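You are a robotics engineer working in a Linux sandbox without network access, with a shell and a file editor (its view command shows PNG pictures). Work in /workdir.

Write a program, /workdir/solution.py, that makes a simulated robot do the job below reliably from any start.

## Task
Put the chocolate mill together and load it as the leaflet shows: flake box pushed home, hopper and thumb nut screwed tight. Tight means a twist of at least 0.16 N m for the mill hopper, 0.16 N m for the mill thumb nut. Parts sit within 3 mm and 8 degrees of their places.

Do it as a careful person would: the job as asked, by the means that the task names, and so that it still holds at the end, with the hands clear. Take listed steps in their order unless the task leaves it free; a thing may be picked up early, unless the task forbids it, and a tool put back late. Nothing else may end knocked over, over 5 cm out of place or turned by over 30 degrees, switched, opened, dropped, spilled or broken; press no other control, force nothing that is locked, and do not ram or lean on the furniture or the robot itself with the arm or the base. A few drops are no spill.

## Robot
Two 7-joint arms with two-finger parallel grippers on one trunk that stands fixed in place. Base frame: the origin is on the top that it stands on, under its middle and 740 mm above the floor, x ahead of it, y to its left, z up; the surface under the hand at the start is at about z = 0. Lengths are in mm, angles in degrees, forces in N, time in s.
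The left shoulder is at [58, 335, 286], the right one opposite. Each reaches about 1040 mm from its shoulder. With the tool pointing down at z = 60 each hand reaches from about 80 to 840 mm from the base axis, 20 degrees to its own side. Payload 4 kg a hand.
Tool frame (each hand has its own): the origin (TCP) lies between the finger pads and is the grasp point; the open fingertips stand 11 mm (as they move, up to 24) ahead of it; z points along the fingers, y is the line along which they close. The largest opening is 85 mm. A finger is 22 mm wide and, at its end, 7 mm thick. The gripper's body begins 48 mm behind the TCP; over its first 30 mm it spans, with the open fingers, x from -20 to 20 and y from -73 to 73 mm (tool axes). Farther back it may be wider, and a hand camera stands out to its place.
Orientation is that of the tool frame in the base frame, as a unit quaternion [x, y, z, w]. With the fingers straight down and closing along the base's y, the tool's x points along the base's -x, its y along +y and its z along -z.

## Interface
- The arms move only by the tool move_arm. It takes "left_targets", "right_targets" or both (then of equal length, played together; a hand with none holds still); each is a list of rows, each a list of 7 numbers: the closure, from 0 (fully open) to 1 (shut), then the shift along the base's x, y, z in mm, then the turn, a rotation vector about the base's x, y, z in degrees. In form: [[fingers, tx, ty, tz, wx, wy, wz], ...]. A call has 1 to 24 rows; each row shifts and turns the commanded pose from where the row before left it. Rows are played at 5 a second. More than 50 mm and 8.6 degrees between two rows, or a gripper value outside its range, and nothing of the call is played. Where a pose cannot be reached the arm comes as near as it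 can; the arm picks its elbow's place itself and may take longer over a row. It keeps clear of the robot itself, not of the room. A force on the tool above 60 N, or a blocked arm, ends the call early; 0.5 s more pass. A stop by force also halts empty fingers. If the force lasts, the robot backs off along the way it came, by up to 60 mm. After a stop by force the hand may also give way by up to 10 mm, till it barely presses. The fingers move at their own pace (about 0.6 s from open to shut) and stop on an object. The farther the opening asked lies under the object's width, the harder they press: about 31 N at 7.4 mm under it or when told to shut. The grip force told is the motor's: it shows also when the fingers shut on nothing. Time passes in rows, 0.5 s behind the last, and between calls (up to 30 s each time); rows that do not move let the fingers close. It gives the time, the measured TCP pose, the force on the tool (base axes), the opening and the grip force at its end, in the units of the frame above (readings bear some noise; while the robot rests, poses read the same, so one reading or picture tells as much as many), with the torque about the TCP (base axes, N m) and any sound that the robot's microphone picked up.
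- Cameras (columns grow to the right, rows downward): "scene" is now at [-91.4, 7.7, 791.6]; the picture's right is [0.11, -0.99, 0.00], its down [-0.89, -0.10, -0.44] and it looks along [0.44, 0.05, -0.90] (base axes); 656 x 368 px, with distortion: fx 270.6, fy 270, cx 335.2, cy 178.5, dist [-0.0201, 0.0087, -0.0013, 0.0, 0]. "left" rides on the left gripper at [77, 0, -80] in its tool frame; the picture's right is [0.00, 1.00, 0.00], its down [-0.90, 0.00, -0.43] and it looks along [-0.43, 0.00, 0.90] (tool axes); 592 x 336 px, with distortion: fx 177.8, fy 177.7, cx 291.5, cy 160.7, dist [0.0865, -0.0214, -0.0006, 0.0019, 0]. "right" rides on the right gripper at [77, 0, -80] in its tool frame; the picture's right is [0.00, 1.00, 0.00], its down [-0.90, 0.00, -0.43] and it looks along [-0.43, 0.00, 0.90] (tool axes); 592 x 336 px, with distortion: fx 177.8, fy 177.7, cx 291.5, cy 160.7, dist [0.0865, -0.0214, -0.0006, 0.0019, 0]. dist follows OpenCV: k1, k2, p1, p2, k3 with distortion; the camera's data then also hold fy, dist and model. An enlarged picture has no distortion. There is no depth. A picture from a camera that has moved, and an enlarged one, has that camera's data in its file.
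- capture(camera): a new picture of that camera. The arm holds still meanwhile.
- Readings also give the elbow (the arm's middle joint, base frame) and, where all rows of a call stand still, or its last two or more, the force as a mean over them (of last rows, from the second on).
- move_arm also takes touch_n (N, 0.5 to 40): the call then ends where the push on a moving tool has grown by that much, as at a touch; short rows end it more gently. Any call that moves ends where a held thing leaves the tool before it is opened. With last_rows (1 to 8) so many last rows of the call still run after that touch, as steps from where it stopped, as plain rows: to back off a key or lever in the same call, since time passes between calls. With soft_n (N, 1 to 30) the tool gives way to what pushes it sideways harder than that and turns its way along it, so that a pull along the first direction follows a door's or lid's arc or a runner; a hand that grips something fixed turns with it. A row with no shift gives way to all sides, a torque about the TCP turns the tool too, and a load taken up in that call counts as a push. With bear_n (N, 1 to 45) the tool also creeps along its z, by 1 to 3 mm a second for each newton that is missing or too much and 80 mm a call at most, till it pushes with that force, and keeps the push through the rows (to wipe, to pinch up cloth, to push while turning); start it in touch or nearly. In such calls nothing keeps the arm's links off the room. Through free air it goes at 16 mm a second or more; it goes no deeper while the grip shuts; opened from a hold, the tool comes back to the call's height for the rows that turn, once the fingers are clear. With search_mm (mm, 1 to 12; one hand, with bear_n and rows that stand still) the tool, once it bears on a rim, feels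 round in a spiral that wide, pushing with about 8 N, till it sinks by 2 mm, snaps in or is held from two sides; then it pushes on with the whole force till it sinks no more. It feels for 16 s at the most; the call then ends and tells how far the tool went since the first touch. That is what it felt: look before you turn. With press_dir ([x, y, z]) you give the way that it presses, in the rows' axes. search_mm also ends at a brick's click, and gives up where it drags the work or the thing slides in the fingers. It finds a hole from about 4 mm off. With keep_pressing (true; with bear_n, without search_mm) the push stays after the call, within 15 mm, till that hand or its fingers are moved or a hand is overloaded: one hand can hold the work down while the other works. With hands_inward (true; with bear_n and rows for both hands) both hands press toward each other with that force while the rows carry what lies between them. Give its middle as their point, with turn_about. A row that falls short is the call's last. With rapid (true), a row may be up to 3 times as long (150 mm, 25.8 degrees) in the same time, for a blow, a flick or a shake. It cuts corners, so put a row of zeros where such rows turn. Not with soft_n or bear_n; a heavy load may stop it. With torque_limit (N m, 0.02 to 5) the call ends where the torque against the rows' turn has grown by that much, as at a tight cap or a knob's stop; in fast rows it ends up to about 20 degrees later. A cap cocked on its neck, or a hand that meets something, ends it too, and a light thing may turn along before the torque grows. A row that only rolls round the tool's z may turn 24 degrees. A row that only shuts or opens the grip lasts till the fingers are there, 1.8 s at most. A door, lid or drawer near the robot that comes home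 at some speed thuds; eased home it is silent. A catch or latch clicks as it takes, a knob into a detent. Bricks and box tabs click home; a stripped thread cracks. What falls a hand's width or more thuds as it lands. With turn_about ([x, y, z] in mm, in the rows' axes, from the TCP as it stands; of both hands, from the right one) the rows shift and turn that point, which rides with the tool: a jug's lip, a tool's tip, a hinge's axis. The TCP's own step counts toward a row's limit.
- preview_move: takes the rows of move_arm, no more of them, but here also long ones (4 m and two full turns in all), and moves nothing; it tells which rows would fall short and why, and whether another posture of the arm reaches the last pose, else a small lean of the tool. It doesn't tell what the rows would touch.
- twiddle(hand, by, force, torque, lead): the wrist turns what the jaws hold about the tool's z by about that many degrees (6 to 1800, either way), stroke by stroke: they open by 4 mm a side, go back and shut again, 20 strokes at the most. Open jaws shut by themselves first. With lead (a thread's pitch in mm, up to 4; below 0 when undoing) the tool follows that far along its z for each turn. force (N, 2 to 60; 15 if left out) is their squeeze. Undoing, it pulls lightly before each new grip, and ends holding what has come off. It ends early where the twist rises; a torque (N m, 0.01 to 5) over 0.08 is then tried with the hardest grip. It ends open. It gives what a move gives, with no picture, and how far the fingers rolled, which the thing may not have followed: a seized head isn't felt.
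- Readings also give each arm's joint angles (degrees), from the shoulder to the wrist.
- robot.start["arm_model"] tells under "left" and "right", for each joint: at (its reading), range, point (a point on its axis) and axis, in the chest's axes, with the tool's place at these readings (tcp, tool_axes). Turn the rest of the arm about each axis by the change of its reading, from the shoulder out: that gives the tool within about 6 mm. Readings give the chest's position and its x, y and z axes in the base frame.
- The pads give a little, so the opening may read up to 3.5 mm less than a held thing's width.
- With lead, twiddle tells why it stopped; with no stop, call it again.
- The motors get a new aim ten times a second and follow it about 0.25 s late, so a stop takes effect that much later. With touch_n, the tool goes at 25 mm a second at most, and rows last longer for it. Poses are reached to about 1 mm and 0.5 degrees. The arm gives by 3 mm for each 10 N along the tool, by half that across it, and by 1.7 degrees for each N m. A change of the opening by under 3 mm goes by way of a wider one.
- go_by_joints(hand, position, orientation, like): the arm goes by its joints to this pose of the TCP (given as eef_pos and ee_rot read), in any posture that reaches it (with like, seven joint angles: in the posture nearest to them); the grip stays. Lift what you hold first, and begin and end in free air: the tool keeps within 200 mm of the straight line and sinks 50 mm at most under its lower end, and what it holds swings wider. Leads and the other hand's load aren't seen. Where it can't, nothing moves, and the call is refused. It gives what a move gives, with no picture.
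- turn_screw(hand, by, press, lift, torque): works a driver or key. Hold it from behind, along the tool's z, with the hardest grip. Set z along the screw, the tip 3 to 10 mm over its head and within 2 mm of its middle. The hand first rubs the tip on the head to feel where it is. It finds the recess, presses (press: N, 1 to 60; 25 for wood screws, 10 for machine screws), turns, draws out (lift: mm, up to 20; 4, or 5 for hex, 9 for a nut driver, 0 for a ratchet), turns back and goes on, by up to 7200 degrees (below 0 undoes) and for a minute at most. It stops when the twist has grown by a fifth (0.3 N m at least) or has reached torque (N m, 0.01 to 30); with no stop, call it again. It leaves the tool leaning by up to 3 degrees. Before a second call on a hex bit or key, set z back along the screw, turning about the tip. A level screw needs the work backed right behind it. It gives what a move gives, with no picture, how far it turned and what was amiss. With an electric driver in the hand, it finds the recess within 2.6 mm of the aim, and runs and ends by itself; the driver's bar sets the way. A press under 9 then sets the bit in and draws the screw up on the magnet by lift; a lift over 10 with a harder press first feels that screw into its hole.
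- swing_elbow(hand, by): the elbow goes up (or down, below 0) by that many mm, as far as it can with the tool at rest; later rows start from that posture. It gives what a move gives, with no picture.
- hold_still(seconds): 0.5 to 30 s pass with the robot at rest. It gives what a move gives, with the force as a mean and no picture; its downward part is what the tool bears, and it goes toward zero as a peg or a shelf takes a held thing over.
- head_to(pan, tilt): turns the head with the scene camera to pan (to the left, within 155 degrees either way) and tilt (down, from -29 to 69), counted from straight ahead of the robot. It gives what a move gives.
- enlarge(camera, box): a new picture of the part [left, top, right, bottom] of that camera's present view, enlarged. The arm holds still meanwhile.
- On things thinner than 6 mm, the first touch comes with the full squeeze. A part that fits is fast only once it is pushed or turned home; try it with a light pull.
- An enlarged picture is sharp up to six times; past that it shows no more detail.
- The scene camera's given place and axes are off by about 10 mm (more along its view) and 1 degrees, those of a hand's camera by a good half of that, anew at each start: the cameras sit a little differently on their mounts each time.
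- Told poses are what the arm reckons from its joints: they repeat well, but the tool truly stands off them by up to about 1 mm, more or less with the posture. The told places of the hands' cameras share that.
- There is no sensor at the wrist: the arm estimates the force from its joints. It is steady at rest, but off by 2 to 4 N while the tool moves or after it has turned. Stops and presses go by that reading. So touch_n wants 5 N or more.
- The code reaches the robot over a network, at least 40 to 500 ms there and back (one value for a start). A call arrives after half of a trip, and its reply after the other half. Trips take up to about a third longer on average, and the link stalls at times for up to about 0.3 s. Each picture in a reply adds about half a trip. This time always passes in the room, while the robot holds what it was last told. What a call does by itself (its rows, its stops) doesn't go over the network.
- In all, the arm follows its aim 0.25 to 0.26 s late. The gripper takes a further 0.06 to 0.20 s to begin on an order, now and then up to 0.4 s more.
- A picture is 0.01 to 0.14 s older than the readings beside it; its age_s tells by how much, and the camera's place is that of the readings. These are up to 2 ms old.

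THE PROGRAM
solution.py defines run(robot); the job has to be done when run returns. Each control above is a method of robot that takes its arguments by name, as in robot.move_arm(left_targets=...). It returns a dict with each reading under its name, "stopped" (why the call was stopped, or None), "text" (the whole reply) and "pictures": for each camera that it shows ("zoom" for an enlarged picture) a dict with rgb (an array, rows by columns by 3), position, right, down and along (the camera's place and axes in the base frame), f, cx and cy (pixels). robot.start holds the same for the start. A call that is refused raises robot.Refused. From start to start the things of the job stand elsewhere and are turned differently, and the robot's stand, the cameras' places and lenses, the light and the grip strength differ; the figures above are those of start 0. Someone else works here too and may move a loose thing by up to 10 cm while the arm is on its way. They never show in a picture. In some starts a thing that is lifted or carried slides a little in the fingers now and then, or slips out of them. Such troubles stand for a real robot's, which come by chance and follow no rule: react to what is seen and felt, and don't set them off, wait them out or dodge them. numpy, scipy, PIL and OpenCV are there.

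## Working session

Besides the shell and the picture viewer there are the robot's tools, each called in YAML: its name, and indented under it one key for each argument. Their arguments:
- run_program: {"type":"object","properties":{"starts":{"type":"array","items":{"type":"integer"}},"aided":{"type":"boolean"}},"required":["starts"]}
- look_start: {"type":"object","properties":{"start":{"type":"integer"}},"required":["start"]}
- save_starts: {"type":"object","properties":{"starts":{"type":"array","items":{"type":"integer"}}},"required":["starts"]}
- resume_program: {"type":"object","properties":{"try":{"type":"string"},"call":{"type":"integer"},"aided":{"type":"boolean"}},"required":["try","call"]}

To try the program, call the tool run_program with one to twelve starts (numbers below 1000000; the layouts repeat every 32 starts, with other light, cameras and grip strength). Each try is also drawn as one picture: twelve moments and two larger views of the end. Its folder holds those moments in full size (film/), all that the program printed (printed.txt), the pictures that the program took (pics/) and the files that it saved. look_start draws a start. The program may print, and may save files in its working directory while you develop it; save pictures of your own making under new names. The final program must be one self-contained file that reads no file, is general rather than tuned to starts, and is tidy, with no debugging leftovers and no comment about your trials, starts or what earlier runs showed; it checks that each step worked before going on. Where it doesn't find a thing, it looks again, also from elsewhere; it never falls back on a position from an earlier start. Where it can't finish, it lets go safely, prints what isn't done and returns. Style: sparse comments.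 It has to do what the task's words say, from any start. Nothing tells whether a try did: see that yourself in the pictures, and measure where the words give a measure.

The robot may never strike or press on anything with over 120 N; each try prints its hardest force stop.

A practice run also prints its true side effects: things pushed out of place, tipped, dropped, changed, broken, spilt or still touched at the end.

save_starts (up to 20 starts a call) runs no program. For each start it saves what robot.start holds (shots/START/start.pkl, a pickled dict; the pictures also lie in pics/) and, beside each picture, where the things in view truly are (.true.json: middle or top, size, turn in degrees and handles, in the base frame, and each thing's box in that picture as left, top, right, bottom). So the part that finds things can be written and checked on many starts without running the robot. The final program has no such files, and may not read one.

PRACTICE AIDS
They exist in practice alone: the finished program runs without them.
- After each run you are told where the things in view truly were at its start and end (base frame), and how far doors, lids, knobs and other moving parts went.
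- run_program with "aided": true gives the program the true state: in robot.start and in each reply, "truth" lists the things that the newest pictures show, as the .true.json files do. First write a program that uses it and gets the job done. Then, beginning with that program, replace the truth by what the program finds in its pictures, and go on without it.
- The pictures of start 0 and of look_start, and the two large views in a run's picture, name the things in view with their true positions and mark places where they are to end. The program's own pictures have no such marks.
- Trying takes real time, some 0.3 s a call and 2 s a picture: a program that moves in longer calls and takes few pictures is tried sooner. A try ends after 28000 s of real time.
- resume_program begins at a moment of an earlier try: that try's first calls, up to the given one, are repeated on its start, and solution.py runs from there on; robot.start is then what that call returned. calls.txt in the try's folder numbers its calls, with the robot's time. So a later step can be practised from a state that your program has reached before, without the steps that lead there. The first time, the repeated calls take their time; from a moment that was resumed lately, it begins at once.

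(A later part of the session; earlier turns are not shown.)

```bash
cd /workdir && wc -l src/* solution.py && cat src/j_fit.py
```

```text
    86 src/a_geom.py
   127 src/b_shapes.py
   208 src/c_parts.py
   203 src/d_view.py
   231 src/e_find.py
   179 src/f_arm.py
   196 src/g_room.py
   212 src/h_eyes.py
   339 src/i_job.py
   302 src/j_fit.py
  2117 solution.py
  4200 total
# ---------------------------------------------------------------- the job

# Twists in N m: where running a thread down ends, what counts as tight, and what tightening aims for.
SNUG, TIGHT, FIRM = 0.22, 0.28, 0.45
ATTEMPTS = 40


class Fitter(Worker):
    """Fits each part to the base."""

    def __init__(self, robot):
        super().__init__(robot)
        self.box, self.crank, self.tight = self.parts[0], self.parts[-2], []

    def mounting(self, arm, part, held, width):
        """The placing that brings a part to its seat; a thread has to lie along the tool's z."""
        askew = angle_between(held[:3, 2], -Z)
        if part is self.box:
            steps = [shift(0, -90, DECK + 25), shift(0, -90, DECK + 0.7), shift(0, -part.slack, 0.7) @ part.seat]
        elif askew > 20 or part.thread and (askew > 4 or length(held[:2, 3]) > 2.5):
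            return
        else:
            steps = [shift(0, 0, ABOVE_SPINDLE), shift(0, 0, part.slack + part.seat[2, 3])]
        spins = [turn(Z * spin) for spin in range(0, 360, part.period or 15)]
        ways = [[self.base.frame @ step @ spin for step in steps] for spin in spins]
        yield from self.usable(arm, part, held, width, ways)

    def line_up(self, arm):
        """Holds the part before its seat, as the hand's camera sees both; gives the tool's poses from there on."""
        base = self.base
        for _ in range(4):
            steps = inverse(base.frame) @ self.carry(arm, self.mounting) @ inverse(arm.held)
            if not arm.firm:
                raise Setback("it sits badly in the fingers")
            planned = base.frame
            self.eyes.measure_base(arm, base)
            note("LINE UP", arm.load.name, difference(planned, base.frame), "held", arm.held[:3, 3], angle_between(arm.held[:3, 2], -Z))  #D
            if close(planned, base.frame, 4, 4):
                arm.go(base.frame @ steps[0], 12)
                return base.frame @ steps
        raise Setback("the base keeps moving")

    def off_seat(self, part):
        """The part's place, counted from its seat along the base's axes."""
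        return apply(inverse(self.base.frame), part.frame[:3, 3]) - part.seat[:3, 3]

    def is_within(self, part, limits):
        return bool((np.abs(self.off_seat(part)) < limits).all())

    def thread_on(self, arm):
        """Lowers the part over the spindle, till it rests or the hand can't follow."""
        part = arm.load
        above, end = self.line_up(arm)
        part.seat = pose(part.seat[:3, 3]) @ turn(Z * heading((inverse(self.base.frame) @ end @ arm.held)[:3, 0]))
        arm.home_in(above)
        for searches in range(3):
            arm.feel(nudged(end, Z * (0 if part.slack else -2)), 3)
            note("LOWERED", part.name, self.off_seat(part) - Z * part.slack)  #D
            if self.off_seat(part)[2] < part.slack + (part.thread + 2.5 if part.thread else 5.5):
                return
            height = arm.tool[2, 3]
            if searches < 2:
                arm.play([np.zeros(6)] * 2, bear_n=8, search_mm=3, press_dir=[0, 0, -1])
            if arm.tool[2, 3] > height - 2:
                break
            end = nudged(arm.tool, Z * (end[2, 3] - arm.tool[2, 3]))
        arm.feel(above)
        raise Setback("it caught on its way down")

    def screw_tight(self, arm, part):
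        """Runs the part in the fingers down its thread, nips it up and lets go."""
        start, opening, arm.load = arm.tool, arm.width + RELEASE, None
        for _ in range(int(part.thread / part.lead / 2) + 2):
            reply = arm.call("twiddle", hand=arm.side, by=900, force=25, torque=SNUG, lead=part.lead)
            if "torque asked" in reply["text"]:
                break
        arm.opening = opening
        arm.go(pose(arm.tool[:3, 3], start[:3, :3]), 5)
        if any(self.nip_up(arm) > TIGHT for _ in range(3)):
            self.tight.append(part)
        arm.go(backed(arm.tool, HOVER), 15)

    @staticmethod
    def nip_up(arm):
        """Grips, turns on in small steps and opens again; gives the twist that was borne."""
        opening = arm.opening
        arm.set_opening(0)
        twists = [arm.twist]
        while len(twists) < 10 and twists[-1] - twists[0] < FIRM:
            arm.play([np.r_[0, 0, 0, Z * -1.5], np.zeros(6)])
            twists.append(arm.twist)
        arm.set_opening(opening)
        note("TWIST", np.array(twists) - arm.twist)  #D
        return max(twists) - max(twists[0], arm.twist)

    def screw_again(self, part):
        """Takes hold of a part that is already on its thread."""
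        arm, grip = self.plan_grip(part, part.frame, part.grips, self.mounting, self.arms)
        if not arm:
            raise Setback("no hand can get at it")
        self.using = [arm, grip]
        self.bring(arm, backed(part.frame @ grip.frame, HOVER), [part.frame @ grip.frame])
        self.grasp(arm, part, grip)
        self.screw_tight(arm, part)
        self.check_seat(arm, part)

    def slide_in(self, arm):
        above, before, inside = self.line_up(arm)
        if arm.feel(before) < 3:
            arm.home_in(before)
            left = arm.feel(inside, 3)
            if left < 10 or left < 25 and self.plan_knob_push(inverse(self.base.frame) @ self.box.frame):
                return
            arm.go(before, 10)
        arm.go(above, 10)
        raise Setback("it caught on its way in")

    def plan_push(self, start, end, pushed):
        """An arm and its poses to push with shut fingers between two points of the base's frame, or None."""
        room, choices = self.room, []
        for way, forward, sideways in itertools.product(range(0, 360, 30), (0, -15, 20), (0, 20, -20, 40, -40)):
            hand = turn(Y * sideways) @ turn(X * forward) @ facing((0, 0, 0), way)
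            hand = hand @ shift(*-np.sign(hand[1, :2].round(1)) * (11, 7.5), 7 - fingertip(0))
            tools = [self.base.frame @ pose(point) @ hand for point in (start + (0, -8, 45), start - Y * 8, end)]
            choices += [(awkwardness(arm, tools[1]) + 2 * (way % 90 > 0) + 2 * (arm not in self.using)
                         + 2 * self.blame[arm], arm, tools) for arm in self.arms]
        for _, arm, tools in sorted(choices, key=lambda choice: choice[0]):
            if room.reaches(arm, tools) and all(room.hand_gap(tool, 0, ignore=[pushed] * (tool is tools[-1])) > 3
                                                for tool in tools):
                return arm, tools
        return None

    def plan_knob_push(self, placed):
        knob = (0, BOX_KNOB_END, BOX_KNOB_HEIGHT)
        return self.plan_push(apply(placed, knob), apply(self.box.seat, knob), self.box)

    def push(self, plan, force):
        if not plan:
            raise Setback("no hand can get there to push")
        arm, (above, before, end) = plan
        inward, arm.opening, self.using = self.base.frame[:3, 1], 0, [arm]
        self.bring(arm, above, [before, end])
        if arm.feel(before) < 3:
            if not arm.go(nudged(end, inward * -6), 5, touch_n=force):
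                arm.go(nudged(end, inward * 5), 1.5, touch_n=force)
            arm.go(nudged(arm.tool, inward * -8), 10)
        arm.go(nudged(arm.tool, Z * 45), 15)
        return arm

    def make_room(self):
        """Eases the base back a little if its drawer faces the robot too closely for a hand."""
        box, base = self.box, self.base
        if self.plan_knob_push(shift(0, -box.slack, 0) @ box.seat) and any(
                any(self.mounting(arm, box, inverse(grip.frame), grip.width))
                for grip in box.grips if grip.drawback < 4 for arm in self.arms):
            return
        lintel, rear = np.array([0, HOUSING_FRONT, HOUSING_TOP - 10.0]), base.shape.skin[base.shape.skin[:, 1] > 20]
        for distance in (38, 22):
            goal = base.frame @ shift(0, distance + 5, 0)
            if self.room.thing_gap(apply(goal, rear), [base]) > 3:
                arm = self.push(self.plan_push(lintel, lintel + Y * distance, base), 30)
                base.frame = base.frame @ shift(0, distance, 0)
                return self.eyes.measure_base(self.look_down(arm, base) or arm, base)

    def look_down(self, arm, part, roll=0):
        """Takes a hand above the base, to where its camera sees the part's seat; gives its arm."""
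        base = self.base
        if part is self.box:
            way, rolls = heading(-base.frame[:3, 1]), (0, 45, -45, 90, -90)
            points = [(0, -50, 200), (0, -100, 200), (0, -20, 200), (70, -90, 240), (-70, -90, 240)]
        else:
            way, rolls = heading(arm.tool[:3, 0]), (0, 45, -45, 90, -90, 180)
            points = [(0, 0, SPINDLE_TIP + 65)]
        return self.bring_to_any((hand, facing(apply(base.frame, point), way + roll + more))
                                 for hand in (arm, self.room.other(arm)) for point in points for more in rolls
                                 if part is not self.box or point[1] - 77 * np.cos(np.radians(roll + more)) < -85)

    def check_seat(self, arm, part):
        """Looks whether the part is on its seat, or has stuck on its way there."""
        base, shape = self.base, part.shape
        outward, travel = (-Y, 70) if part is self.box else (Z, SPINDLE_TIP - part.seat[2, 3])
        # The crank droops on its square till the nut holds it down.
        droops, limits = ((0, 3, 6, 9), (2.5, 2.5, 6.5)) if part is self.crank else ((0,), (2.5, 2.5, 3))
        starts = [pose(outward * distance) @ part.seat @ turn(Y * droop)
                  for distance in np.arange(0, travel + 4, 4) for droop in droops]
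        give = (*1 + 2 * abs(outward), *[1 + droops[-1] / 4] * 2, 8)
        for roll in (0, 60):
            arm = self.look_down(arm, part, roll) or arm
            self.eyes.measure_base(arm, base)
            part.frame = base.frame @ part.seat
            view = self.eyes.look_at(arm, part, 15)
            best = max((Sighting(shape, fit(shape, base.frame @ start, view, (2, 1.2, 0.7, 0.4), give), view)
                        for start in starts), key=lambda sighting: sighting.edges)
            note("SEAT", part.name, difference(part.seat, inverse(base.frame) @ best.frame), best.edges); keep("seat", part, view, found=best.frame, others={t.name: t.frame for t in self.room.besides(part, 220)})  #D
            part.frame = best.frame if best.edges > SEATED else None
            if part.frame is not None:
                part.fitted = self.is_within(part, limits) and (not part.thread or part in self.tight)
                return
        raise Setback("it is not on its seat")

    def push_home(self):
        arm = self.push(self.plan_knob_push(inverse(self.base.frame) @ self.box.frame), TOUCH)
        self.box.frame = self.base.frame @ self.box.seat
        self.check_seat(arm, self.box)

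    def fit_part(self, arm, part):
        if part is self.box:
            self.slide_in(arm)
            self.let_go(arm)
            return self.push_home()
        self.thread_on(arm)
        if part.thread:
            self.screw_tight(arm, part)
        else:
            self.let_go(arm)
        part.frame = self.base.frame @ part.seat
        self.check_seat(arm, part)

    def obstacles(self):
        """The parts that lie where the box has to pass."""
        return [part for part in self.room.besides(self.box) if part.is_loose
                and PASSAGE.depth(apply(inverse(self.base.frame) @ part.frame, part.shape.skin)).min() < 0]

    def find_again(self, part):
        """What has got lost over the base may have fallen into its place."""
        if part.last_seen is not None and length((part.last_seen - self.base.middle)[:2]) < 90:
            with contextlib.suppress(Setback):
                return self.check_seat(min(self.arms, key=lambda arm: arm.tool[2, 3]), part)
        self.look_for([part])

    def advance(self, part):
        """Takes the next step that the part needs."""
        holder = next((arm for arm in self.arms if arm.load), None)
        if self.base.frame is None:
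            self.look_for([self.base])
        elif holder:
            trusted = holder.load is part and holder.firm and self.blame[self.using[-1]] < 2
            if trusted and any(self.mounting(holder, part, holder.held, holder.width)):
                self.fit_part(holder, part)
            else:
                self.put_away(holder)
        elif part.frame is None:
            self.find_again(part)
        elif lost := [other for other in self.parts if other.frame is None and other.last_seen is not None]:
            self.look_for(lost)
        elif part is self.box and any(self.rearrange(other, self.mounting) for other in self.obstacles()):
            return
        elif part is self.box and self.is_within(part, (4, 75, 4)):
            self.push_home()
        elif part.thread and self.is_within(part, (2, 2, part.thread + 1.2)):
            self.screw_again(part)
        elif arm := self.take(part, part.grips, self.mounting):
            self.fit_part(arm, part)
        elif not any(self.rearrange(other, self.mounting) for other in [part, *self.room.besides(part, 100)]
                     if other.is_loose):
            part.lose()
            raise Setback("no hand can get at it")

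    def attempt(self, name, step, *arguments):
        """Runs a step, and tells whether it went without a setback."""
        try:
            step(*arguments)
            return True
        except Exception as trouble:
            print(f"{name}: {trouble}")
            note("SETBACK", name, trouble if isinstance(trouble, Setback) else "BUG " + _tb.format_exc())  #D
            self.blame.update(dict.fromkeys(self.using, getattr(trouble, "blame", 1)))
            self.room.elbow_play = 30
            return False

    def persist(self, name, step):
        return any(self.attempt(name, step) for _ in range(3))

    def install(self, part):
        self.using, self.blame, self.room.elbow_play = [], collections.Counter(), 15
        for _ in range(ATTEMPTS):
            if not part.fitted and self.vain_searches < 3:
                self.attempt(part.name, self.advance, part)
        return part.fitted

    def assemble(self):
        if not self.persist("getting ready", self.get_ready):
            return
        self.attempt("survey", self.look_for, self.parts)
        self.attempt("base", self.make_room)
        for part in self.parts:
            if not self.install(part):
                return

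    def stand_back(self):
        for arm in self.arms * 3:
            if arm.load:
                self.attempt(arm.load.name, self.put_away, arm)
        self.persist("standing back", self.park_arms)


def run(robot):
    fitter = Fitter(robot)
    fitter.assemble()
    fitter.stand_back()
    missing = [part.name for part in fitter.parts if not part.fitted]
    print("Not fitted: " + ", ".join(missing) if missing else "The mill is assembled and loaded.")
```

```bash
cd /workdir && cat tools/tw.py && ls runs | tail -30 && cat tools/ed.py tools/build.py
```

```text
import sys,glob,pickle,numpy as np
from scipy.spatial.transform import Rotation as R
for d in sorted(glob.glob(f'/workdir/runs/{sys.argv[1]}*')):
    L=[e for e in pickle.load(open(d+'/log.pkl','rb')) if e['kind']=='call']
    print('==',d[-14:],end=''); on=None; s=''
    for e in L:
        r=e['reply']
        if e['name']=='twiddle':
            on='nut' if e['args']['lead']<2 else 'hopper'; h=e['args']['hand']; y0=None
            if 'stopped' in r['text']: s+=f"\n {on} "+' '.join(l[:int(sys.argv[2]) if len(sys.argv)>2 else 22] for l in r['text'].split('\n') if l.startswith(('fingers','stopped')))+' |'
        elif on and e['name']=='move_arm':
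            t=[t for t in r.get('truth') or [] if on in t['name']]
            x=R.from_quat(r[h+'_ee_rot']).as_matrix()[:,0]; y=np.degrees(np.arctan2(x[1],x[0])); ty=t[0]['yaw'] if t else np.nan
            w=lambda a:(a+180)%360-180
            if r[h+'_grasp_force']>5:
                y0=y0 or (y,ty)
                s+=f" {w(y0[0]-y):.0f}/{w(y0[1]-ty):.0f}/{r[h+'_moment'][2]:.2f}".replace('0.','.')
            else: s+=f" o{r[h+'_moment'][2]:.2f}".replace('0.','.')
            if r[h+'_grip_width']>80: on=None
    print(s)
019_start44
019_start45
019_start46
019_start47
019_start64
019_start65
020_start34
020_start66
020_start67
020_start68
020_start69
020_start70
020_start71
020_start72
020_start73
020_start74
020_start75
020_start76
021_start103
021_start16
021_start17
021_start18
021_start19
021_start20
021_start21
021_start71
021_start76
021_start77
021_start78
021_start79
def sub(f,a,b,n=1):
    f='/workdir/src/'+f.removesuffix('.py')+'.py' if '/' not in f else f
    s=open(f).read(); assert a in s,(f,a); open(f,'w').write(s.replace(a,b) if n==0 else s.replace(a,b,n))
def cut(f,a,b,new):
    f='/workdir/src/'+f.removesuffix('.py')+'.py' if '/' not in f else f
    s=open(f).read(); i=s.index(a); j=len(s) if b is None else s.index(b,i+1); open(f,'w').write(s[:i]+new+s[j:])
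import sys,glob,re
src=''.join(open(f).read() for f in sorted(glob.glob('/workdir/src/*.py')))
if len(sys.argv)==1: src=''.join(l for l in src.splitlines(True) if not l.rstrip().endswith('#D'))
open('/workdir/solution.py','w').write((src+'\n\n'+''.join(open(f).read() for f in sys.argv[1:])).rstrip()+'\n')
```

```bash
cd /workdir && cat src/f_arm.py && python3 tools/tw.py 020 | cut -c1-700
```

```text
# ---------------------------------------------------------------- arms

UPPER_ARM, FOREARM, WRIST_TO_TCP, LINK_RADIUS = 420.8, 314.4, 309.5, 48
TOUCH = 7
JOINT_LOW = np.array([-170, -120, -170, 15, -170, 10, -171])
JOINT_HIGH = np.array([170, 120, 170, 143, 170, 115, 171])
JOINT_SIGNS = {"left": np.array([-1, 1, 1, 1, 1, 1, 1]), "right": np.array([1, 1, -1, 1, -1, 1, -1])}


class Setback(Exception):
    """A step went wrong and may be tried again; blame is how much that counts against the arm and grip."""

    blame = 1


class Mishap(Setback):
    """A thing has slipped or been moved."""

    blame = 0.4


class NoWay(Setback):
    """No clear way leads to a pose; nothing has moved."""


def chain(shoulder, angles):
    """The tool's pose, and each joint's place and axis."""
    frame, places, axes = pose(shoulder), [], []
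    for axis, angle, link in zip((Z, Y, Z, Y, Z, Y, Z), angles, (0, 0, UPPER_ARM, 0, FOREARM, 0, WRIST_TO_TCP)):
        places.append(frame[:3, 3])
        axes.append(frame[:3, :3] @ axis)
        frame = frame @ turn(axis * angle) @ shift(0, 0, link)
    return frame * (-1, -1, 1, 1), np.array(places), np.array(axes)


def posture(shoulder, tool, swivel=0):
    """Joint angles for a tool pose, the elbow swivelled so far from straight up."""
    wrist = apply(tool, -Z * WRIST_TO_TCP) - shoulder
    span, line = np.clip(length(wrist), 120, UPPER_ARM + FOREARM - 0.01), unit(wrist)
    up = apply(turn(line * swivel), unit(Z - line * line[2]))
    along = (UPPER_ARM ** 2 - FOREARM ** 2 + span ** 2) / (2 * span)
    upper = unit(line * along + up * np.sqrt(UPPER_ARM ** 2 - along ** 2))
    hinge = np.cross(up, line)
    rest = np.stack([np.cross(hinge, upper), hinge, upper], 1)
    first = min((ball_angles(rest, sign) for sign in (1, -1)), key=lambda angles: abs(angles[2]))
    bend = angle_between(upper, line * span - upper * UPPER_ARM)
    rest = (rest @ turn(Y * bend)[:3, :3]).T @ tool[:3, :3] * (-1, -1, 1)
    return np.r_[first, bend, ball_angles(rest, 1)]


def ball_angles(rotation, sign):
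    """Turns about z, y and z that make up a rotation."""
    first, second = heading(sign * rotation[:, 2]), sign * angle_between(Z, rotation[:, 2])
    return first, second, heading((turn(Z * first) @ turn(Y * second))[:3, :3].T @ rotation[:, 0])


def within_range(angles):
    return bool(((angles > JOINT_LOW) & (angles < JOINT_HIGH)).all())


def follow(shoulder, angles, tool):
    """The joints after a short step to that pose, with the least joint motion."""
    for _ in range(2):
        frame, places, axes = chain(shoulder, angles)
        slopes = np.c_[np.radians(np.cross(axes, frame[:3, 3] - places)), axes].T
        angles = angles + np.linalg.pinv(slopes) @ difference(frame, tool)
    return angles


def straight(start, end, step=45.0, angle=8.0):
    """Poses along the straight way, without the first."""
    change = difference(start, end)
    count = int(max(length(change[:3]) / step, length(change[3:]) / angle)) + 1
    return [nudged(start, change[:3] * k / count, change[3:] * k / count) for k in range(1, count + 1)]


def through(start, goals, step=45.0, angle=8.0):
    return [frame for a, b in zip([start, *goals], goals) for frame in straight(a, b, step, angle)]


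class Arm:
    """One arm with its hand and camera; load is the part that it holds, at held in the tool's frame."""

    def __init__(self, robot, side, readings):
        self.robot, self.side, self.readings = robot, side, readings
        self.shoulder = np.r_[robot.start["arm_model"][side]["point"][0][:2], robot.start["chest position"][2]]
        self.mount, self.opening, self.rest, self.wood = MOUNT, 85.0, None, None
        self.load, self.held, self.firm = None, None, False

    def reading(self, name):
        return np.array(self.readings[f"{self.side}_{name}"], float)

    @property
    def tool(self):
        return pose(self.reading("eef_pos"), Rotation.from_quat(self.reading("ee_rot")).as_matrix())

    @property
    def angles(self):
        return self.reading("joint angles") * JOINT_SIGNS[self.side]

    @property
    def width(self):
        return float(self.reading("grip_width"))

    @property
    def twist(self):
        return float(self.reading("moment")[2])

    def call(self, control, **arguments):
        try:
            reply = getattr(self.robot, control)(**arguments)
        except self.robot.Refused as refusal:
            raise NoWay(f"{control} was refused: {refusal}") from refusal
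        self.readings.update(reply)
        if self.load:
            self.load.frame = self.tool @ self.held
            if self.width < 4 or "left the tool" in (reply["stopped"] or ""):
                self.load.lose()
                self.load, self.opening = None, 85.0
                raise Mishap("it slipped out of the fingers")
        return reply

    def play(self, changes, **options):
        """Plays shifts and turns as rows; tells whether a touch that was asked for ended them."""
        rows = [[float(np.clip(1 - self.opening / 85, 0, 1)), *map(float, change)] for change in changes]
        for first in range(0, len(rows), 24):
            stopped = self.call("move_arm", **{f"{self.side}_targets": rows[first:first + 24]}, **options)["stopped"]
            if stopped and not options:
                raise Setback(f"the {self.side} arm was stopped: {stopped}")
            if stopped:
                return True
        return False

    def trace(self, frames, **options):
        return self.play([difference(a, b) for a, b in zip([self.tool, *frames], frames)], **options)

    def go(self, goal, step, **options):
        return self.trace(straight(self.tool, goal, step), **options)

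    def feel(self, goal, step=5.0):
        """Goes slowly and stops at a touch, if a second try bears it out; gives the mm still to go."""
        left = np.inf
        for _ in range(5):
            self.go(goal, step, touch_n=TOUCH)
            before, left = left, length(goal[:3, 3] - self.tool[:3, 3])
            if left < 2.5 or left > before - 2:
                break
        return left

    def home_in(self, goal):
        """Makes up for what the arm has fallen short of the goal."""
        for _ in range(2):
            error = goal[:3, 3] - self.tool[:3, 3]
            if length(error * (1, 1, 0.5)) > 0.55:
                self.play([np.r_[0.7 * error, 0, 0, 0]])

    def set_opening(self, opening):
        self.opening = min(opening, 85.0)
        self.play([np.zeros(6)])

    def take_posture(self, angles):
        tool = self.tool
        self.call("go_by_joints", hand=self.side, position=tool[:3, 3].tolist(),
                  orientation=Rotation.from_matrix(tool[:3, :3]).as_quat().tolist(),
                  like=(angles * JOINT_SIGNS[self.side]).tolist())

    def links(self, angles):
        """Points along the middle of the arm, from its foot to the gripper."""
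        tool, places, _ = chain(self.shoulder, angles)
        knots = [self.shoulder * (1, 1, 0), places[0], places[3], places[5], apply(tool, -Z * 160)]
        return np.concatenate([np.linspace(a, b, 10) for a, b in zip(knots, knots[1:])])

    def bulk(self, angles=None):
        """Middles of balls, as thick as the links, that cover the arm and its hand."""
        angles = self.angles if angles is None else angles
        hand = [(0, -35, -20), (0, 35, -20), (0, -35, -70), (0, 35, -70), (0, 0, -115), (70, 0, -95), (-40, 0, -165)]
        return np.concatenate([self.links(angles), apply(chain(self.shoulder, angles)[0], hand)])


== ns/020_start34
 hopper fingers rolled: 700.0 stopped: the twist at  | o.03 0/0/-.01 1/1/.33 2/3/.29 4/4/.25 5/6/.20 6/6/.46 o-.03 o.00 o-.01
 nut fingers rolled: 516.0 stopped: the twist at  | o-.05 0/0/.03 1/1/.16 3/3/.15 4/4/.03 6/6/-.02 7/7/-.03 8/7/.36 10/7/.43 11/7/.43 13/7/.45 o-.04 o-.23 o-.11
== ns/020_start66
 hopper fingers rolled: 700.0 stopped: the twist at  | o.18 0/0/.09 1/1/.42 2/1/.73 o.06 o.10 o.01
 nut fingers rolled: 516.0 stopped: the twist at  | o-.11 0/0/-.05 1/1/.25 3/3/.25 4/4/.38 6/4/.36 7/4/.33 9/4/.27 10/4/.17 12/4/.12 13/4/.24 o-.06 o-.06 o-.04
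== ns/020_start67
 hopper fingers rolled: 686.0 stopped: the twist at  | o-.20 0/0/-.21 1/1/.09 2/2/.14 4/4/.16 5/5/.14 7/6/.16 7/7/.56 o-.12 o-.18 o-.19
 nut fingers rolled: 490.0 stopped: the twist at  | o-.07 0/0/.00 1/1/.06 2/3/-.13 4/4/.14 5/6/.18 6/7/.43 8/7/.45 o-.09 o-.10 o.04
== ns/020_start68
 hopper fingers rolled: 710.0 stopped: the twist at  | o-.03 0/0/-.11 1/0/-.04 2/1/.20 4/2/.27 5/4/.29 7/5/.26 8/7/.25 10/8/.28 11/9/.63 o-.02 o-.14 o-.09
 nut fingers rolled: 516.0 stopped: the twist at  | o.10 0/0/.14 1/1/.36 2/3/.31 4/3/.37 5/5/.31 7/5/.17 8/5/.12 10/5/.20 12/5/.21 13/5/.17 o.04 13/5/.02 15/5/.13 16/5/.04 18/5/.00 19/5/.03 21/5/-.13 23/5/-.16 24/5/-.23 25/5/-.17 27/5/.05 o-.03 27/5/-.05 28/5/.22 29/6/.21 31/8/.29 32/8/.60 o.06 o-.14 o.07
== ns/020_start69
 hopper fingers rolled: 695.0 stopped: the twist at  | o-.30 0/0/-.25 1/1/.02 2/3/.18 4/4/.10 5/5/.37 o-.32 o-.41 o-.29
 nut fingers rolled: 533.0 stopped: the twist at  | o.11 0/0/.21 1/0/.30 3/0/.25 4/0/.24 6/0/.19 7/0/.29 9/0/.24 10/0/.22 12/0/.18 14/0/.11 o.10 14/0/.13 15/0/.22 16/0/.24 18/0/.15 19/0/.11 21/0/.02 23/0/.13 24/0/.21 25/0/.37 26/0/.65 o.24 o.11 o.15
== ns/020_start70
 hopper fingers rolled: 701.0 stopped: the twist at  | o-.20 0/0/-.20 1/1/.11 2/2/.08 4/4/.11 5/5/.10 6/6/.46 o-.18 o-.09 o-.13
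 nut fingers rolled: 480.0 stopped: the twist at  | o-.15 0/0/-.07 1/1/.23 2/3/.18 4/4/.15 6/6/.18 7/7/.15 8/7/.40 o-.13 o-.15 o-.09
== ns/020_start71
 hopper fingers rolled: 692.0 stopped: the twist at  | o-.05 0/0/-.02 1/1/.23 3/3/.22 4/4/.27 5/5/.29 6/6/.99 o.01 o.05 o.07
== ns/020_start72
 hopper fingers rolled: 701.0 stopped: the twist at  | o-.01 0/0/-.02 1/1/.25 3/3/.25 4/4/.22 6/6/.24 6/6/.69 o-.01 o.09 o.10
 nut fingers rolled: 490.0 stopped: the twist at  | o.01 0/0/-.02 1/1/.28 3/2/.27 4/4/.34 5/5/.35 7/6/.36 9/6/.30 10/6/.26 11/6/.22 13/6/.24 o.05 o.22 o.17
== ns/020_start73
 hopper fingers rolled: 702.0 stopped: the twist at  | o-.22 0/0/-.15 1/1/.06 2/2/.20 4/4/.26 5/5/.20 7/6/.26 9/6/.17 10/6/.17 12/6/.24 12/6/.62 o.01 o-.09 o.00
 nut fingers rolled: 540.0 stopped: the twist at  | o-.17 0/0/-.17 1/1/.13 2/2/.10 4/3/.14 5/5/.12 7/6/.23 8/6/.52 o-.07 o-.16 o-.10
== ns/020_start74
 hopper fingers rolled: 702.0 stopped: the twist at  | o-.12 0/0/-.11 1/1/.20 3/3/.15 4/4/.17 5/6/.18 7/7/.35 o-.05 o-.11 o.01
 nut fingers rolled: 516.0 stopped: the twist at  | o-.15 0/0/-.13 1/1/.06 3/2/.06 4/4/.03 6/5/.08 7/6/.09 9/8/.12 10/8/.10 12/8/.03 13/8/.08 o-.23 14/7/-.25 15/8/.07 17/8/-.03 18/8/.03 20/8/-.01 21/8/-.02 23/7/-.11 24/8/-.15 26/7/-.21 27/7/-.21 o-.25 o-.27 o-.17
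== ns/020_start75
 hopper fingers rolled: 694.0 stopped: the twist at  | o.20 0/0/.08 1/0/.16 3/0/.14 4/0/.28 5/2/.36 7/4/.42 9/5/.41 9/5/.94 o.12 o-.19 o-.17
 nut fingers rolled: 373.0 stopped: the twist at  | o-.09 0/0/-.08 1/1/.24 2/3/.26 4/4/.20 5/6/.29 7/7/.30 7/7/.76 o-.09 o-.18 o.08
== ns/020_start76
 hopper fingers rolled: 700.0 stopped: the twist at  | o-.18 0/0/-.26 1/1/.08 2/3/-.03 4/4/.04 5/6/.17 6/7/.38 o-.18 o-.40 o-.30
 nut fingers rolled: 516.0 stopped: the twist at  | o.13 0/0/.13 1/1/.38 2/2/.44 4/4/.45 5/5/.46 7/7/.43 8/8/.50 10/8/.52 11/8/.50 13/8/.47 o.25 13/7/.24 14/8/.49 16/8/.43 18/8/.38 19/8/.33 21/8/.31 22/8/.25 24/7/.27 26/7/.16 27/7/.19 o.28 27/7/.23 28/7/.29 30/8/.57 31/8/.70 o.24 o.09 o.16
```

```bash
cd /workdir && grep -n -i "nut" src/c_parts.py src/b_shapes.py src/i_job.py | head -30; grep -h TWIST runs/021*/out.txt | cut -c1-160
```

```text
src/c_parts.py:189:    nut = Thing("thumb nut", Shape(
src/c_parts.py:197:    return box, disc, hopper, wheel, plate, crank, nut
 466.1 TWIST [-0.06  0.12  0.25  0.29  0.3   0.24  0.35  0.31  0.82]
1076.1 TWIST [0.28 0.41 0.38 0.29 0.4  0.44 0.46 0.31 0.53 0.33]
1089.4 TWIST [-0.14  0.25  0.18  0.03  0.1   0.17  0.07  0.12  0.17  0.12]
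1102.5 TWIST [0.26 0.32 0.27 0.25 0.19 0.3  0.16 0.27 0.15 0.04]
1140.9 TWIST [-0.04  0.36  0.43]
 334.7 TWIST [0.25 0.45 0.39 0.37 0.32 0.49 0.85]
 703.5 TWIST [0.   0.24 0.2  0.2  0.26 0.5 ]
 278.7 TWIST [-0.11  0.04  0.06  0.26  0.26  0.24  0.25  0.63]
 610.8 TWIST [ 0.11  0.18  0.09  0.07 -0.01  0.04  0.37  0.44  0.45  0.41]
 318.6 TWIST [0.08 0.34 0.34 0.19 0.16 0.64]
 664.6 TWIST [-0.16  0.12  0.22  0.2   0.3 ]
 407.1 TWIST [ 0.02  0.31  0.31  0.11  0.21  0.31  0.27  0.08  0.07 -0.06]
 776.8 TWIST [-0.05  0.04  0.    0.04 -0.08  0.03 -0.11  0.07  0.02 -0.07]
 792.1 TWIST [ 0.1   0.09  0.21  0.08  0.24  0.1   0.01  0.07 -0.17 -0.07]
 804.1 TWIST [-0.08 -0.04  0.15  0.35  0.33  0.26  0.34  0.47]
 339.6 TWIST [0.06 0.19 0.15 0.25 0.25 0.27 0.49 0.29 0.31 0.36]
 708.4 TWIST [-0.09 -0.06 -0.07 -0.01  0.09 -0.06 -0.04  0.08  0.22  0.16]
 718.6 TWIST [0.01 0.31 0.3  0.38 0.39 0.68]
 356.3 TWIST [0.19 0.58 0.5  0.32 0.26 0.36 0.22 0.18 0.14 0.56]
 751.6 TWIST [0.   0.23 0.21 0.05 0.27 0.27 0.15 0.31 0.38 0.24]
 478.1 TWIST [-0.02  0.12  0.12  0.22  0.22  0.22  0.25  0.76]
1001.4 TWIST [-0.09  0.21  0.29  0.2   0.28  0.28  0.27  0.21  0.05  0.08]
 268.9 TWIST [-0.27  0.13  0.11  0.06  0.28]
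 273.6 TWIST [0.01 0.35 1.2 ]
 630.4 TWIST [-0.17  0.16  0.14  0.2   0.19  0.23  0.21  0.29]
 298.0 TWIST [0.02 0.27 0.12 0.21 0.28 0.11 0.81]
 694.4 TWIST [0.05 0.29 0.33 0.45 0.43 0.81]
 328.8 TWIST [-0.01  0.31  0.35  0.33  0.32  0.75]
 747.9 TWIST [ 0.05  0.27  0.13  0.14  0.17  0.09  0.05 -0.06 -0.07  0.06]
 757.1 TWIST [0.04 0.33 0.27 0.36 0.32 0.33 0.36 0.55]
 299.2 TWIST [-0.15  0.11  0.13  0.3 ]
 638.4 TWIST [0.14 0.42 0.28 0.37 0.36 0.26 0.55 0.62]
```

```bash
cd /workdir && cat src/i_job.py
```

```text
# ---------------------------------------------------------------- handling

HOVER, OVERVIEW, ABOVE_TABLE, ABOVE_SPINDLE = 50, 150, 30, SPINDLE_TIP + 9
PLAY, RELEASE, STEEPEST = 13, 9, 78


def facing(point, way):
    """The tool pointing down at a point, its camera toward that heading."""
    return pose(point) @ turn(Z * way) @ DOWN


def backed(tool, distance):
    return tool @ shift(0, 0, -distance)


def lean(tool):
    return angle_between(tool[:3, 2], -Z)


def awkwardness(arm, tool):
    return (posture(arm.shoulder, tool)[6] / 90) ** 2 + lean(tool) / 15 + length(tool[:3, 3] - arm.shoulder) / 120


class Worker:
    """Finds things, picks them up and puts them down.

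    A way is a list of poses for a part, and a placing yields the ways that suit an arm and its hold on the part.
    """

    def __init__(self, robot):
        readings = dict(robot.start)
        self.arms = [Arm(robot, side, readings) for side in ("left", "right")]
        self.base, self.parts = make_base(), make_parts()
        self.room = Room(self.arms, [self.base, *self.parts])
        self.eyes = Eyes(robot, self.room)
        # The arm and grip now in use, and the blame that each has earned with the present part.
        self.using, self.blame = [], collections.Counter()
        self.vain_searches = 0

    def get_ready(self):
        room, eyes, base = self.room, self.eyes, self.base
        eyes.map_table()
        for arm in self.arms:
            arm.rest = room.resting_posture(arm)
        self.park_arms()
        wide = eyes.turn_head(0.4 * heading(room.table_spots(40, 60).mean(0)), 64)
        eyes.map_table()
        note("walls", [round(w[1]) for w in room.walls], [b[:2, 3] for b in room.boards])  #D
        for arm in self.arms:
            eyes.learn_wood(arm)
        if not eyes.find(base, [wide]):
            self.look_for([base])
        for arm in self.arms:
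            self.calibrate(arm)
            room.park(arm)
        eyes.align_head(base)
        eyes.map_table()

    def park_arms(self):
        for arm in sorted(self.arms, key=lambda arm: -abs(arm.tool[1, 3])):
            self.room.park(arm)

    def bring(self, arm, tool, onward=()):
        self.room.park(self.room.other(arm))
        self.room.travel(arm, tool, onward)

    def bring_to_any(self, choices):
        """Takes a hand to the first of these poses that it can get to; gives its arm, or None."""
        room = self.room
        clear = ((arm, tool) for arm, tool in choices if room.hand_gap(tool, 85) > 12 and room.reaches(arm, [tool]))
        for arm, tool in itertools.islice(clear, 5):
            try:
                arm.opening = arm.opening if arm.load else 85.0
                self.bring(arm, tool)
                return arm
            except NoWay:
                continue
        return None

    def calibrate(self, arm):
        """Finds how the camera sits on the hand, by looking at the base from three sides."""
        base, sightings = self.base, []
        outward = heading(base.frame[:3, 3] - arm.shoulder)
        for roll, back, height in ((0, 90, 280), (-80, 0, 200), (80, 0, 200), (40, 30, 240), (-40, 30, 240)):
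            ways = sorted(range(-150, 151, 10), key=lambda way: abs(way - roll))
            self.bring_to_any((arm, facing(apply(base.frame, Z * height), outward + way) @ shift(-back * side, 0, 0))
                              for side in (1, -1, 0) for way in ways)
            view = self.eyes.close_up(apply(base.frame, (0, -22, 45)), 125, arm)
            frame = search_again(base, view, 45).frame
            frame = fit(base.shape, frame, view, (3, 2, 1.5, 1, 0.6, 0.4), (30, 30, 30, 3, 3, 5))
            note("calib", arm.side, P(frame), Sighting(base.shape, frame, view).quality); keep("calib", base, view, found=frame, tool=arm.tool, side=arm.side)  #D
            if Sighting(base.shape, frame, view).edges > SURE:
                base.frame = grounded(frame)
                sightings.append((arm.tool, view, frame))
            if len(sightings) == 3:
                frame, mount, miss = reconcile(base.shape, sightings, arm.mount)
                note("mount", arm.side, difference(MOUNT, mount), P(frame), miss)  #D
                if miss < 1:
                    base.frame, arm.mount = frame, mount
                    return
                del sightings[0]
        base.lose()
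        raise Setback(f"the {arm.side} camera can't make out the base")

    def look_for(self, things):
        """Looks where they were last seen, then from afar, then from close above each part of the table."""
        def all_found(views, arm):
            missing = sorted((thing for thing in things if thing.frame is None), key=lambda thing: -thing.shape.radius)
            return all([self.eyes.find(thing, views, arm) for thing in missing])

        def found_at(spot):
            arm = self.bring_to_any(self.vantages(spot))
            return arm and all_found([self.eyes.close_up(spot, 160, arm)], arm)

        if any(found_at(thing.last_seen * (1, 1, 0)) for thing in things if thing.last_seen is not None):
            return
        self.park_arms()
        if any(all_found(self.eyes.tiles(arm), arm) for arm in (None, *self.arms)):
            return
        if not any(found_at(spot) for spot in self.eyes.places_to_search()):
            self.vain_searches += 1
            raise Setback("not found: " + ", ".join(thing.name for thing in things if thing.frame is None))

    def vantages(self, spot):
        """Arms and poses from which a hand's camera looks down on a spot, the handiest first."""
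        choices = [(awkwardness(arm, tool) + abs(aside) / 40, arm, tool)
                   for way in range(0, 360, 30) for aside in (0, -110, 110, -220, 220) for height in (230, 300)
                   for tool in [facing(spot + Z * height, way) @ shift(-55, aside, 0)] for arm in self.arms]
        return [choice[1:] for choice in sorted(choices, key=lambda choice: choice[0])]

    def way_in(self, part, tool, width):
        """How much wider than the part the fingers can open on their way in, and the room that is then left."""
        for play in (PLAY, PLAY / 2):
            gap = min(self.room.hand_gap(backed(tool, back), width + play, ignore=[part]) for back in (0, 20, HOVER))
            if gap > 1.5:
                break
        return play, gap

    def plan_grip(self, part, frame, grips, placing, arms):
        """The handiest arm and grip with which the part can be both taken from that pose and placed."""
        room, choices = self.room, []
        for grip in grips:
            tool = frame @ grip.frame
            if lean(tool) > STEEPEST or room.hand_gap(tool, grip.width, ignore=[part]) < 1.5:
                continue
            play, gap = self.way_in(part, tool, grip.width)
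            for arm in arms if gap > 1.5 else ():
                cost = (awkwardness(arm, tool) + max(0, 15 - gap) / 2 + PLAY - play + grip.drawback
                        + 3 * self.blame[grip] + self.blame[arm])
                choices.append((cost, arm, grip, tool))
        for _, arm, grip, tool in sorted(choices, key=lambda choice: choice[0]):
            if (room.reaches(arm, [tool, backed(tool, HOVER)]) and grip.suits(part.shape)
                    and any(placing(arm, part, inverse(grip.frame), grip.width))):
                return arm, grip
        return None, None

    def usable(self, arm, part, held, width, ways):
        """Of these ways, those that the arm can follow and let go at the end; the handiest first.

        Each gets a start so high that the part would be clear even if it had sagged.
        """
        room, grip = self.room, inverse(held)
        sag = part.sag(ways[0][0] @ grip, held, width)
        for way in sorted(ways, key=lambda way: awkwardness(arm, way[-1] @ grip)):
            way = [nudged(way[0], Z * sag), *way]
            tools = [frame @ grip for frame in way]
            away = backed(tools[-1], HOVER)
            states = [(tools[-1], width + RELEASE), (away, width + RELEASE)] + [(tool, width) for tool in tools]
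            if (lean(away) < STEEPEST and room.reaches(arm, [*tools, away])
                    and all(room.hand_gap(*state, ignore=[part]) > 0 for state in states)):
                yield way

    def look_over(self, arm, part, tool):
        """Inspects the part from above, with the hand turned about as in that pose."""
        tools = (nudged(pose(part.middle, tool[:3, :3]), 0, Z * roll) @ shift(aside, 0, -back)
                 for roll in (0, -45, 45, -90, 90) for back in (OVERVIEW, 100, 220) for aside in (0, -50, -100))
        if self.bring_to_any((arm, tool) for tool in tools):
            self.eyes.inspect(arm, part)

    def take(self, part, grips, placing):
        """Picks the part up so that it can be placed; gives the arm, or None if no grip allows both."""
        arm, grip = self.plan_grip(part, part.frame, grips, placing, self.arms)
        if not arm:
            return None
        self.using = [arm]
        self.look_over(arm, part, part.frame @ grip.frame)
        for _ in range(4):
            grip = self.plan_grip(part, part.frame, grips, placing, [arm])[1]
            if not grip:
                break
            tool, self.using = part.frame @ grip.frame, [arm, grip]
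            note("GRIP", part.name, arm.side, grip.width, grip.drawback, P(tool))  #D
            arm.opening = min(85, grip.width + 40)
            self.bring(arm, backed(tool, HOVER), [tool])
            self.eyes.measure(arm, part)
            if close(tool, part.frame @ grip.frame, 2.5, 3.5):
                self.grasp(arm, part, grip)
                self.lift(arm, part)
                return arm
        raise Mishap("it lies otherwise than it seemed")

    def grasp(self, arm, part, grip):
        tool = part.frame @ grip.frame
        arm.opening = opening = grip.width + self.way_in(part, tool, grip.width)[0]
        arm.go(backed(tool, HOVER - 12), 5)
        if arm.feel(tool) > 2.5:
            arm.go(backed(tool, HOVER), 10)
            raise Setback("the fingers met something on their way")
        arm.home_in(tool)
        arm.set_opening(0)
        if not -5 < arm.width - grip.width < 2.5:
            self.let_go(arm, opening)
            raise Setback("the fingers missed it")

    def lift(self, arm, part):
        tool, on_spindle = arm.tool, self.is_on_spindle(part)
        arm.load, arm.held, arm.firm = part, inverse(tool) @ part.frame, True
        rise = ABOVE_SPINDLE - part.foot if on_spindle else ABOVE_TABLE + part.sag(tool, arm.held, arm.width)
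        lifts = (nudged(tool, Z * rise * share) for share in (1, 0.7, 0.4))
        goal = next((lift for lift in lifts if self.room.reaches(arm, [lift])), backed(tool, HOVER))
        if not on_spindle:
            arm.go(goal, 15)
        elif arm.feel(goal) > 6:
            arm.feel(tool)
            self.let_go(arm)
            raise Setback("it is stuck on the spindle")

    def is_on_spindle(self, part):
        return length(apply(inverse(self.base.frame), part.frame[:3, 3])[:2]) < 22

    @staticmethod
    def let_go(arm, opening=0):
        arm.load = None
        arm.set_opening(max(opening, arm.width + RELEASE))
        arm.go(backed(arm.tool, HOVER), 15)

    def free_spots(self, part):
        """A few flat spots with room round them, well within reach and near the part."""
        room, radius = self.room, part.shape.radius
        spots = room.table_spots(20, 110)
        ring = np.array([apply(turn(Z * way), X * (radius + 10)) for way in range(0, 360, 20)])
        heights = room.ground(spots[:, None] + ring)
        spots = (spots + Z * heights[:, :1])[np.ptp(heights, axis=1) == 0]
        gaps = [thing.shape.depth(apply(inverse(thing.frame), spots + Z * 5)) for thing in room.besides(part)]
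        gaps += [room.fixture_gap(spots) - 30, PASSAGE.depth(apply(inverse(self.base.frame), spots + Z * 30))]
        gap = np.min(gaps, 0) - radius
        spans = np.array([length(spots[:, :2] - arm.shoulder[:2]) for arm in self.arms])
        cost = (np.maximum(70 - gap, 0) / 10 + np.maximum(330 - spans.min(0), 0) / 30
                + np.maximum(spans.max(0) - 600, 0) / 60 + length(spots - part.middle) / 150)
        chosen = []
        for spot in spots[gap > 15][np.argsort(cost[gap > 15])]:
            if len(chosen) < 6 and all(length(spot - other) > 90 for other in chosen):
                chosen.append(spot)
        return chosen

    def setting_down(self, part, rest, topple, drop, afterwards=None):
        """A placing that leaves the part, turned like rest, on a free spot from which it can be placed afterwards.

        Where the hand would meet the table, the part is let go leaning by up to topple, and up to drop mm high.
        """
        spots = self.free_spots(part)

        def standing(turning):
            centred = turning @ pose(-part.shape.middle)
            return pose(-Z * apply(centred, part.shape.skin)[:, 2].min()) @ centred

        @functools.cache
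        def is_useful(number, spin):
            frame = pose(spots[number]) @ turn(Z * spin) @ standing(rest)
            return not afterwards or self.plan_grip(part, frame, part.grips, afterwards, self.arms)[0]

        def release(held, width):
            pointing = (rest @ inverse(held))[:3, 2]
            for tilt in range(0, topple + 1, 10):
                frame = standing(turn(unit(np.cross(pointing, -Z)) * tilt) @ rest)
                above = max(0, 2 - apply(frame @ inverse(held), hand_model(round(width + RELEASE))[1])[:, 2].min(),
                            2 - apply(frame @ inverse(held), hand_model(round(width))[1])[:, 2].min())
                if above < drop and lean(frame @ inverse(held)) < STEEPEST:
                    return nudged(frame, Z * above)
            return None

        def placing(arm, _, held, width):
            frame = release(held, width)
            for number, spot in enumerate(() if frame is None else spots):
                ends = [pose(spot) @ turn(Z * spin) @ frame for spin in range(0, 360, 30)]
                for way in self.usable(arm, part, held, width, [[nudged(end, Z * ABOVE_TABLE), end] for end in ends]):
                    if is_useful(number, round(heading((way[-1] @ inverse(frame))[:3, 0])) % (part.period or 1)):
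                        yield way
        return placing

    def set_out(self, arm, placing):
        """Takes the load to the start of a way; gives that way."""
        for way in itertools.islice(placing(arm, arm.load, arm.held, arm.width), 16):
            tools = [frame @ inverse(arm.held) for frame in way]
            with contextlib.suppress(NoWay):
                self.bring(arm, tools[0], tools[1:])
                return way
        raise NoWay(f"the {arm.side} hand can't place it as it holds it")

    def carry(self, arm, placing):
        """Takes the load to the start of a way and sees that it is there; gives the rest of that way."""
        for _ in range(3):
            way = self.set_out(arm, placing)
            self.eyes.check_load(arm)
            if close(arm.load.frame, way[0], 4.5, 4.5):
                return way[1:]
        raise Setback("it keeps sliding in the fingers")

    def put_down(self, arm, placing):
        end = self.carry(arm, placing)[-1] @ inverse(arm.held)
        if arm.feel(nudged(end, Z * 10)) < 2.5:
            arm.feel(nudged(end, -Z), 2)
        self.let_go(arm)

    def put_away(self, arm):
        """Puts down what the hand holds, on whichever side it can."""
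        part = arm.load
        for drop, rest in itertools.product((8, 20), (UPRIGHT, *part.rests, pose(rotation=part.frame[:3, :3]))):
            with contextlib.suppress(NoWay):
                return self.put_down(arm, self.setting_down(part, rest, 30, drop))
        arm.feel(nudged(arm.tool, -Z * part.foot))
        self.let_go(arm)

    def rearrange(self, part, afterwards):
        """Stands the part up where it is easier to take, or turns it nearer to upright; tells whether it could."""
        tilt = angle_between(part.frame[:3, 2], Z)
        goals = [(UPRIGHT, 10, 3, afterwards), (UPRIGHT, 30, 10, afterwards), (UPRIGHT, 30, 10)]
        goals += [(rest, topple, 8) for topple in (10, 30) for rest in part.rests
                  if angle_between(rest[:3, 2], Z) < tilt - 20]
        if any(length((spot - part.middle)[:2]) > 50 for spot in self.free_spots(part)[:1]):
            goals.append((pose(rotation=part.frame[:3, :3]), 0, 8))
        for goal in [*goals, (UPRIGHT, 50, 10), (UPRIGHT, 70, 15)]:
            placing = self.setting_down(part, *goal)
            if arm := self.take(part, part.spare_grips, placing):
                self.put_down(arm, placing)
                return True
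        return False
```

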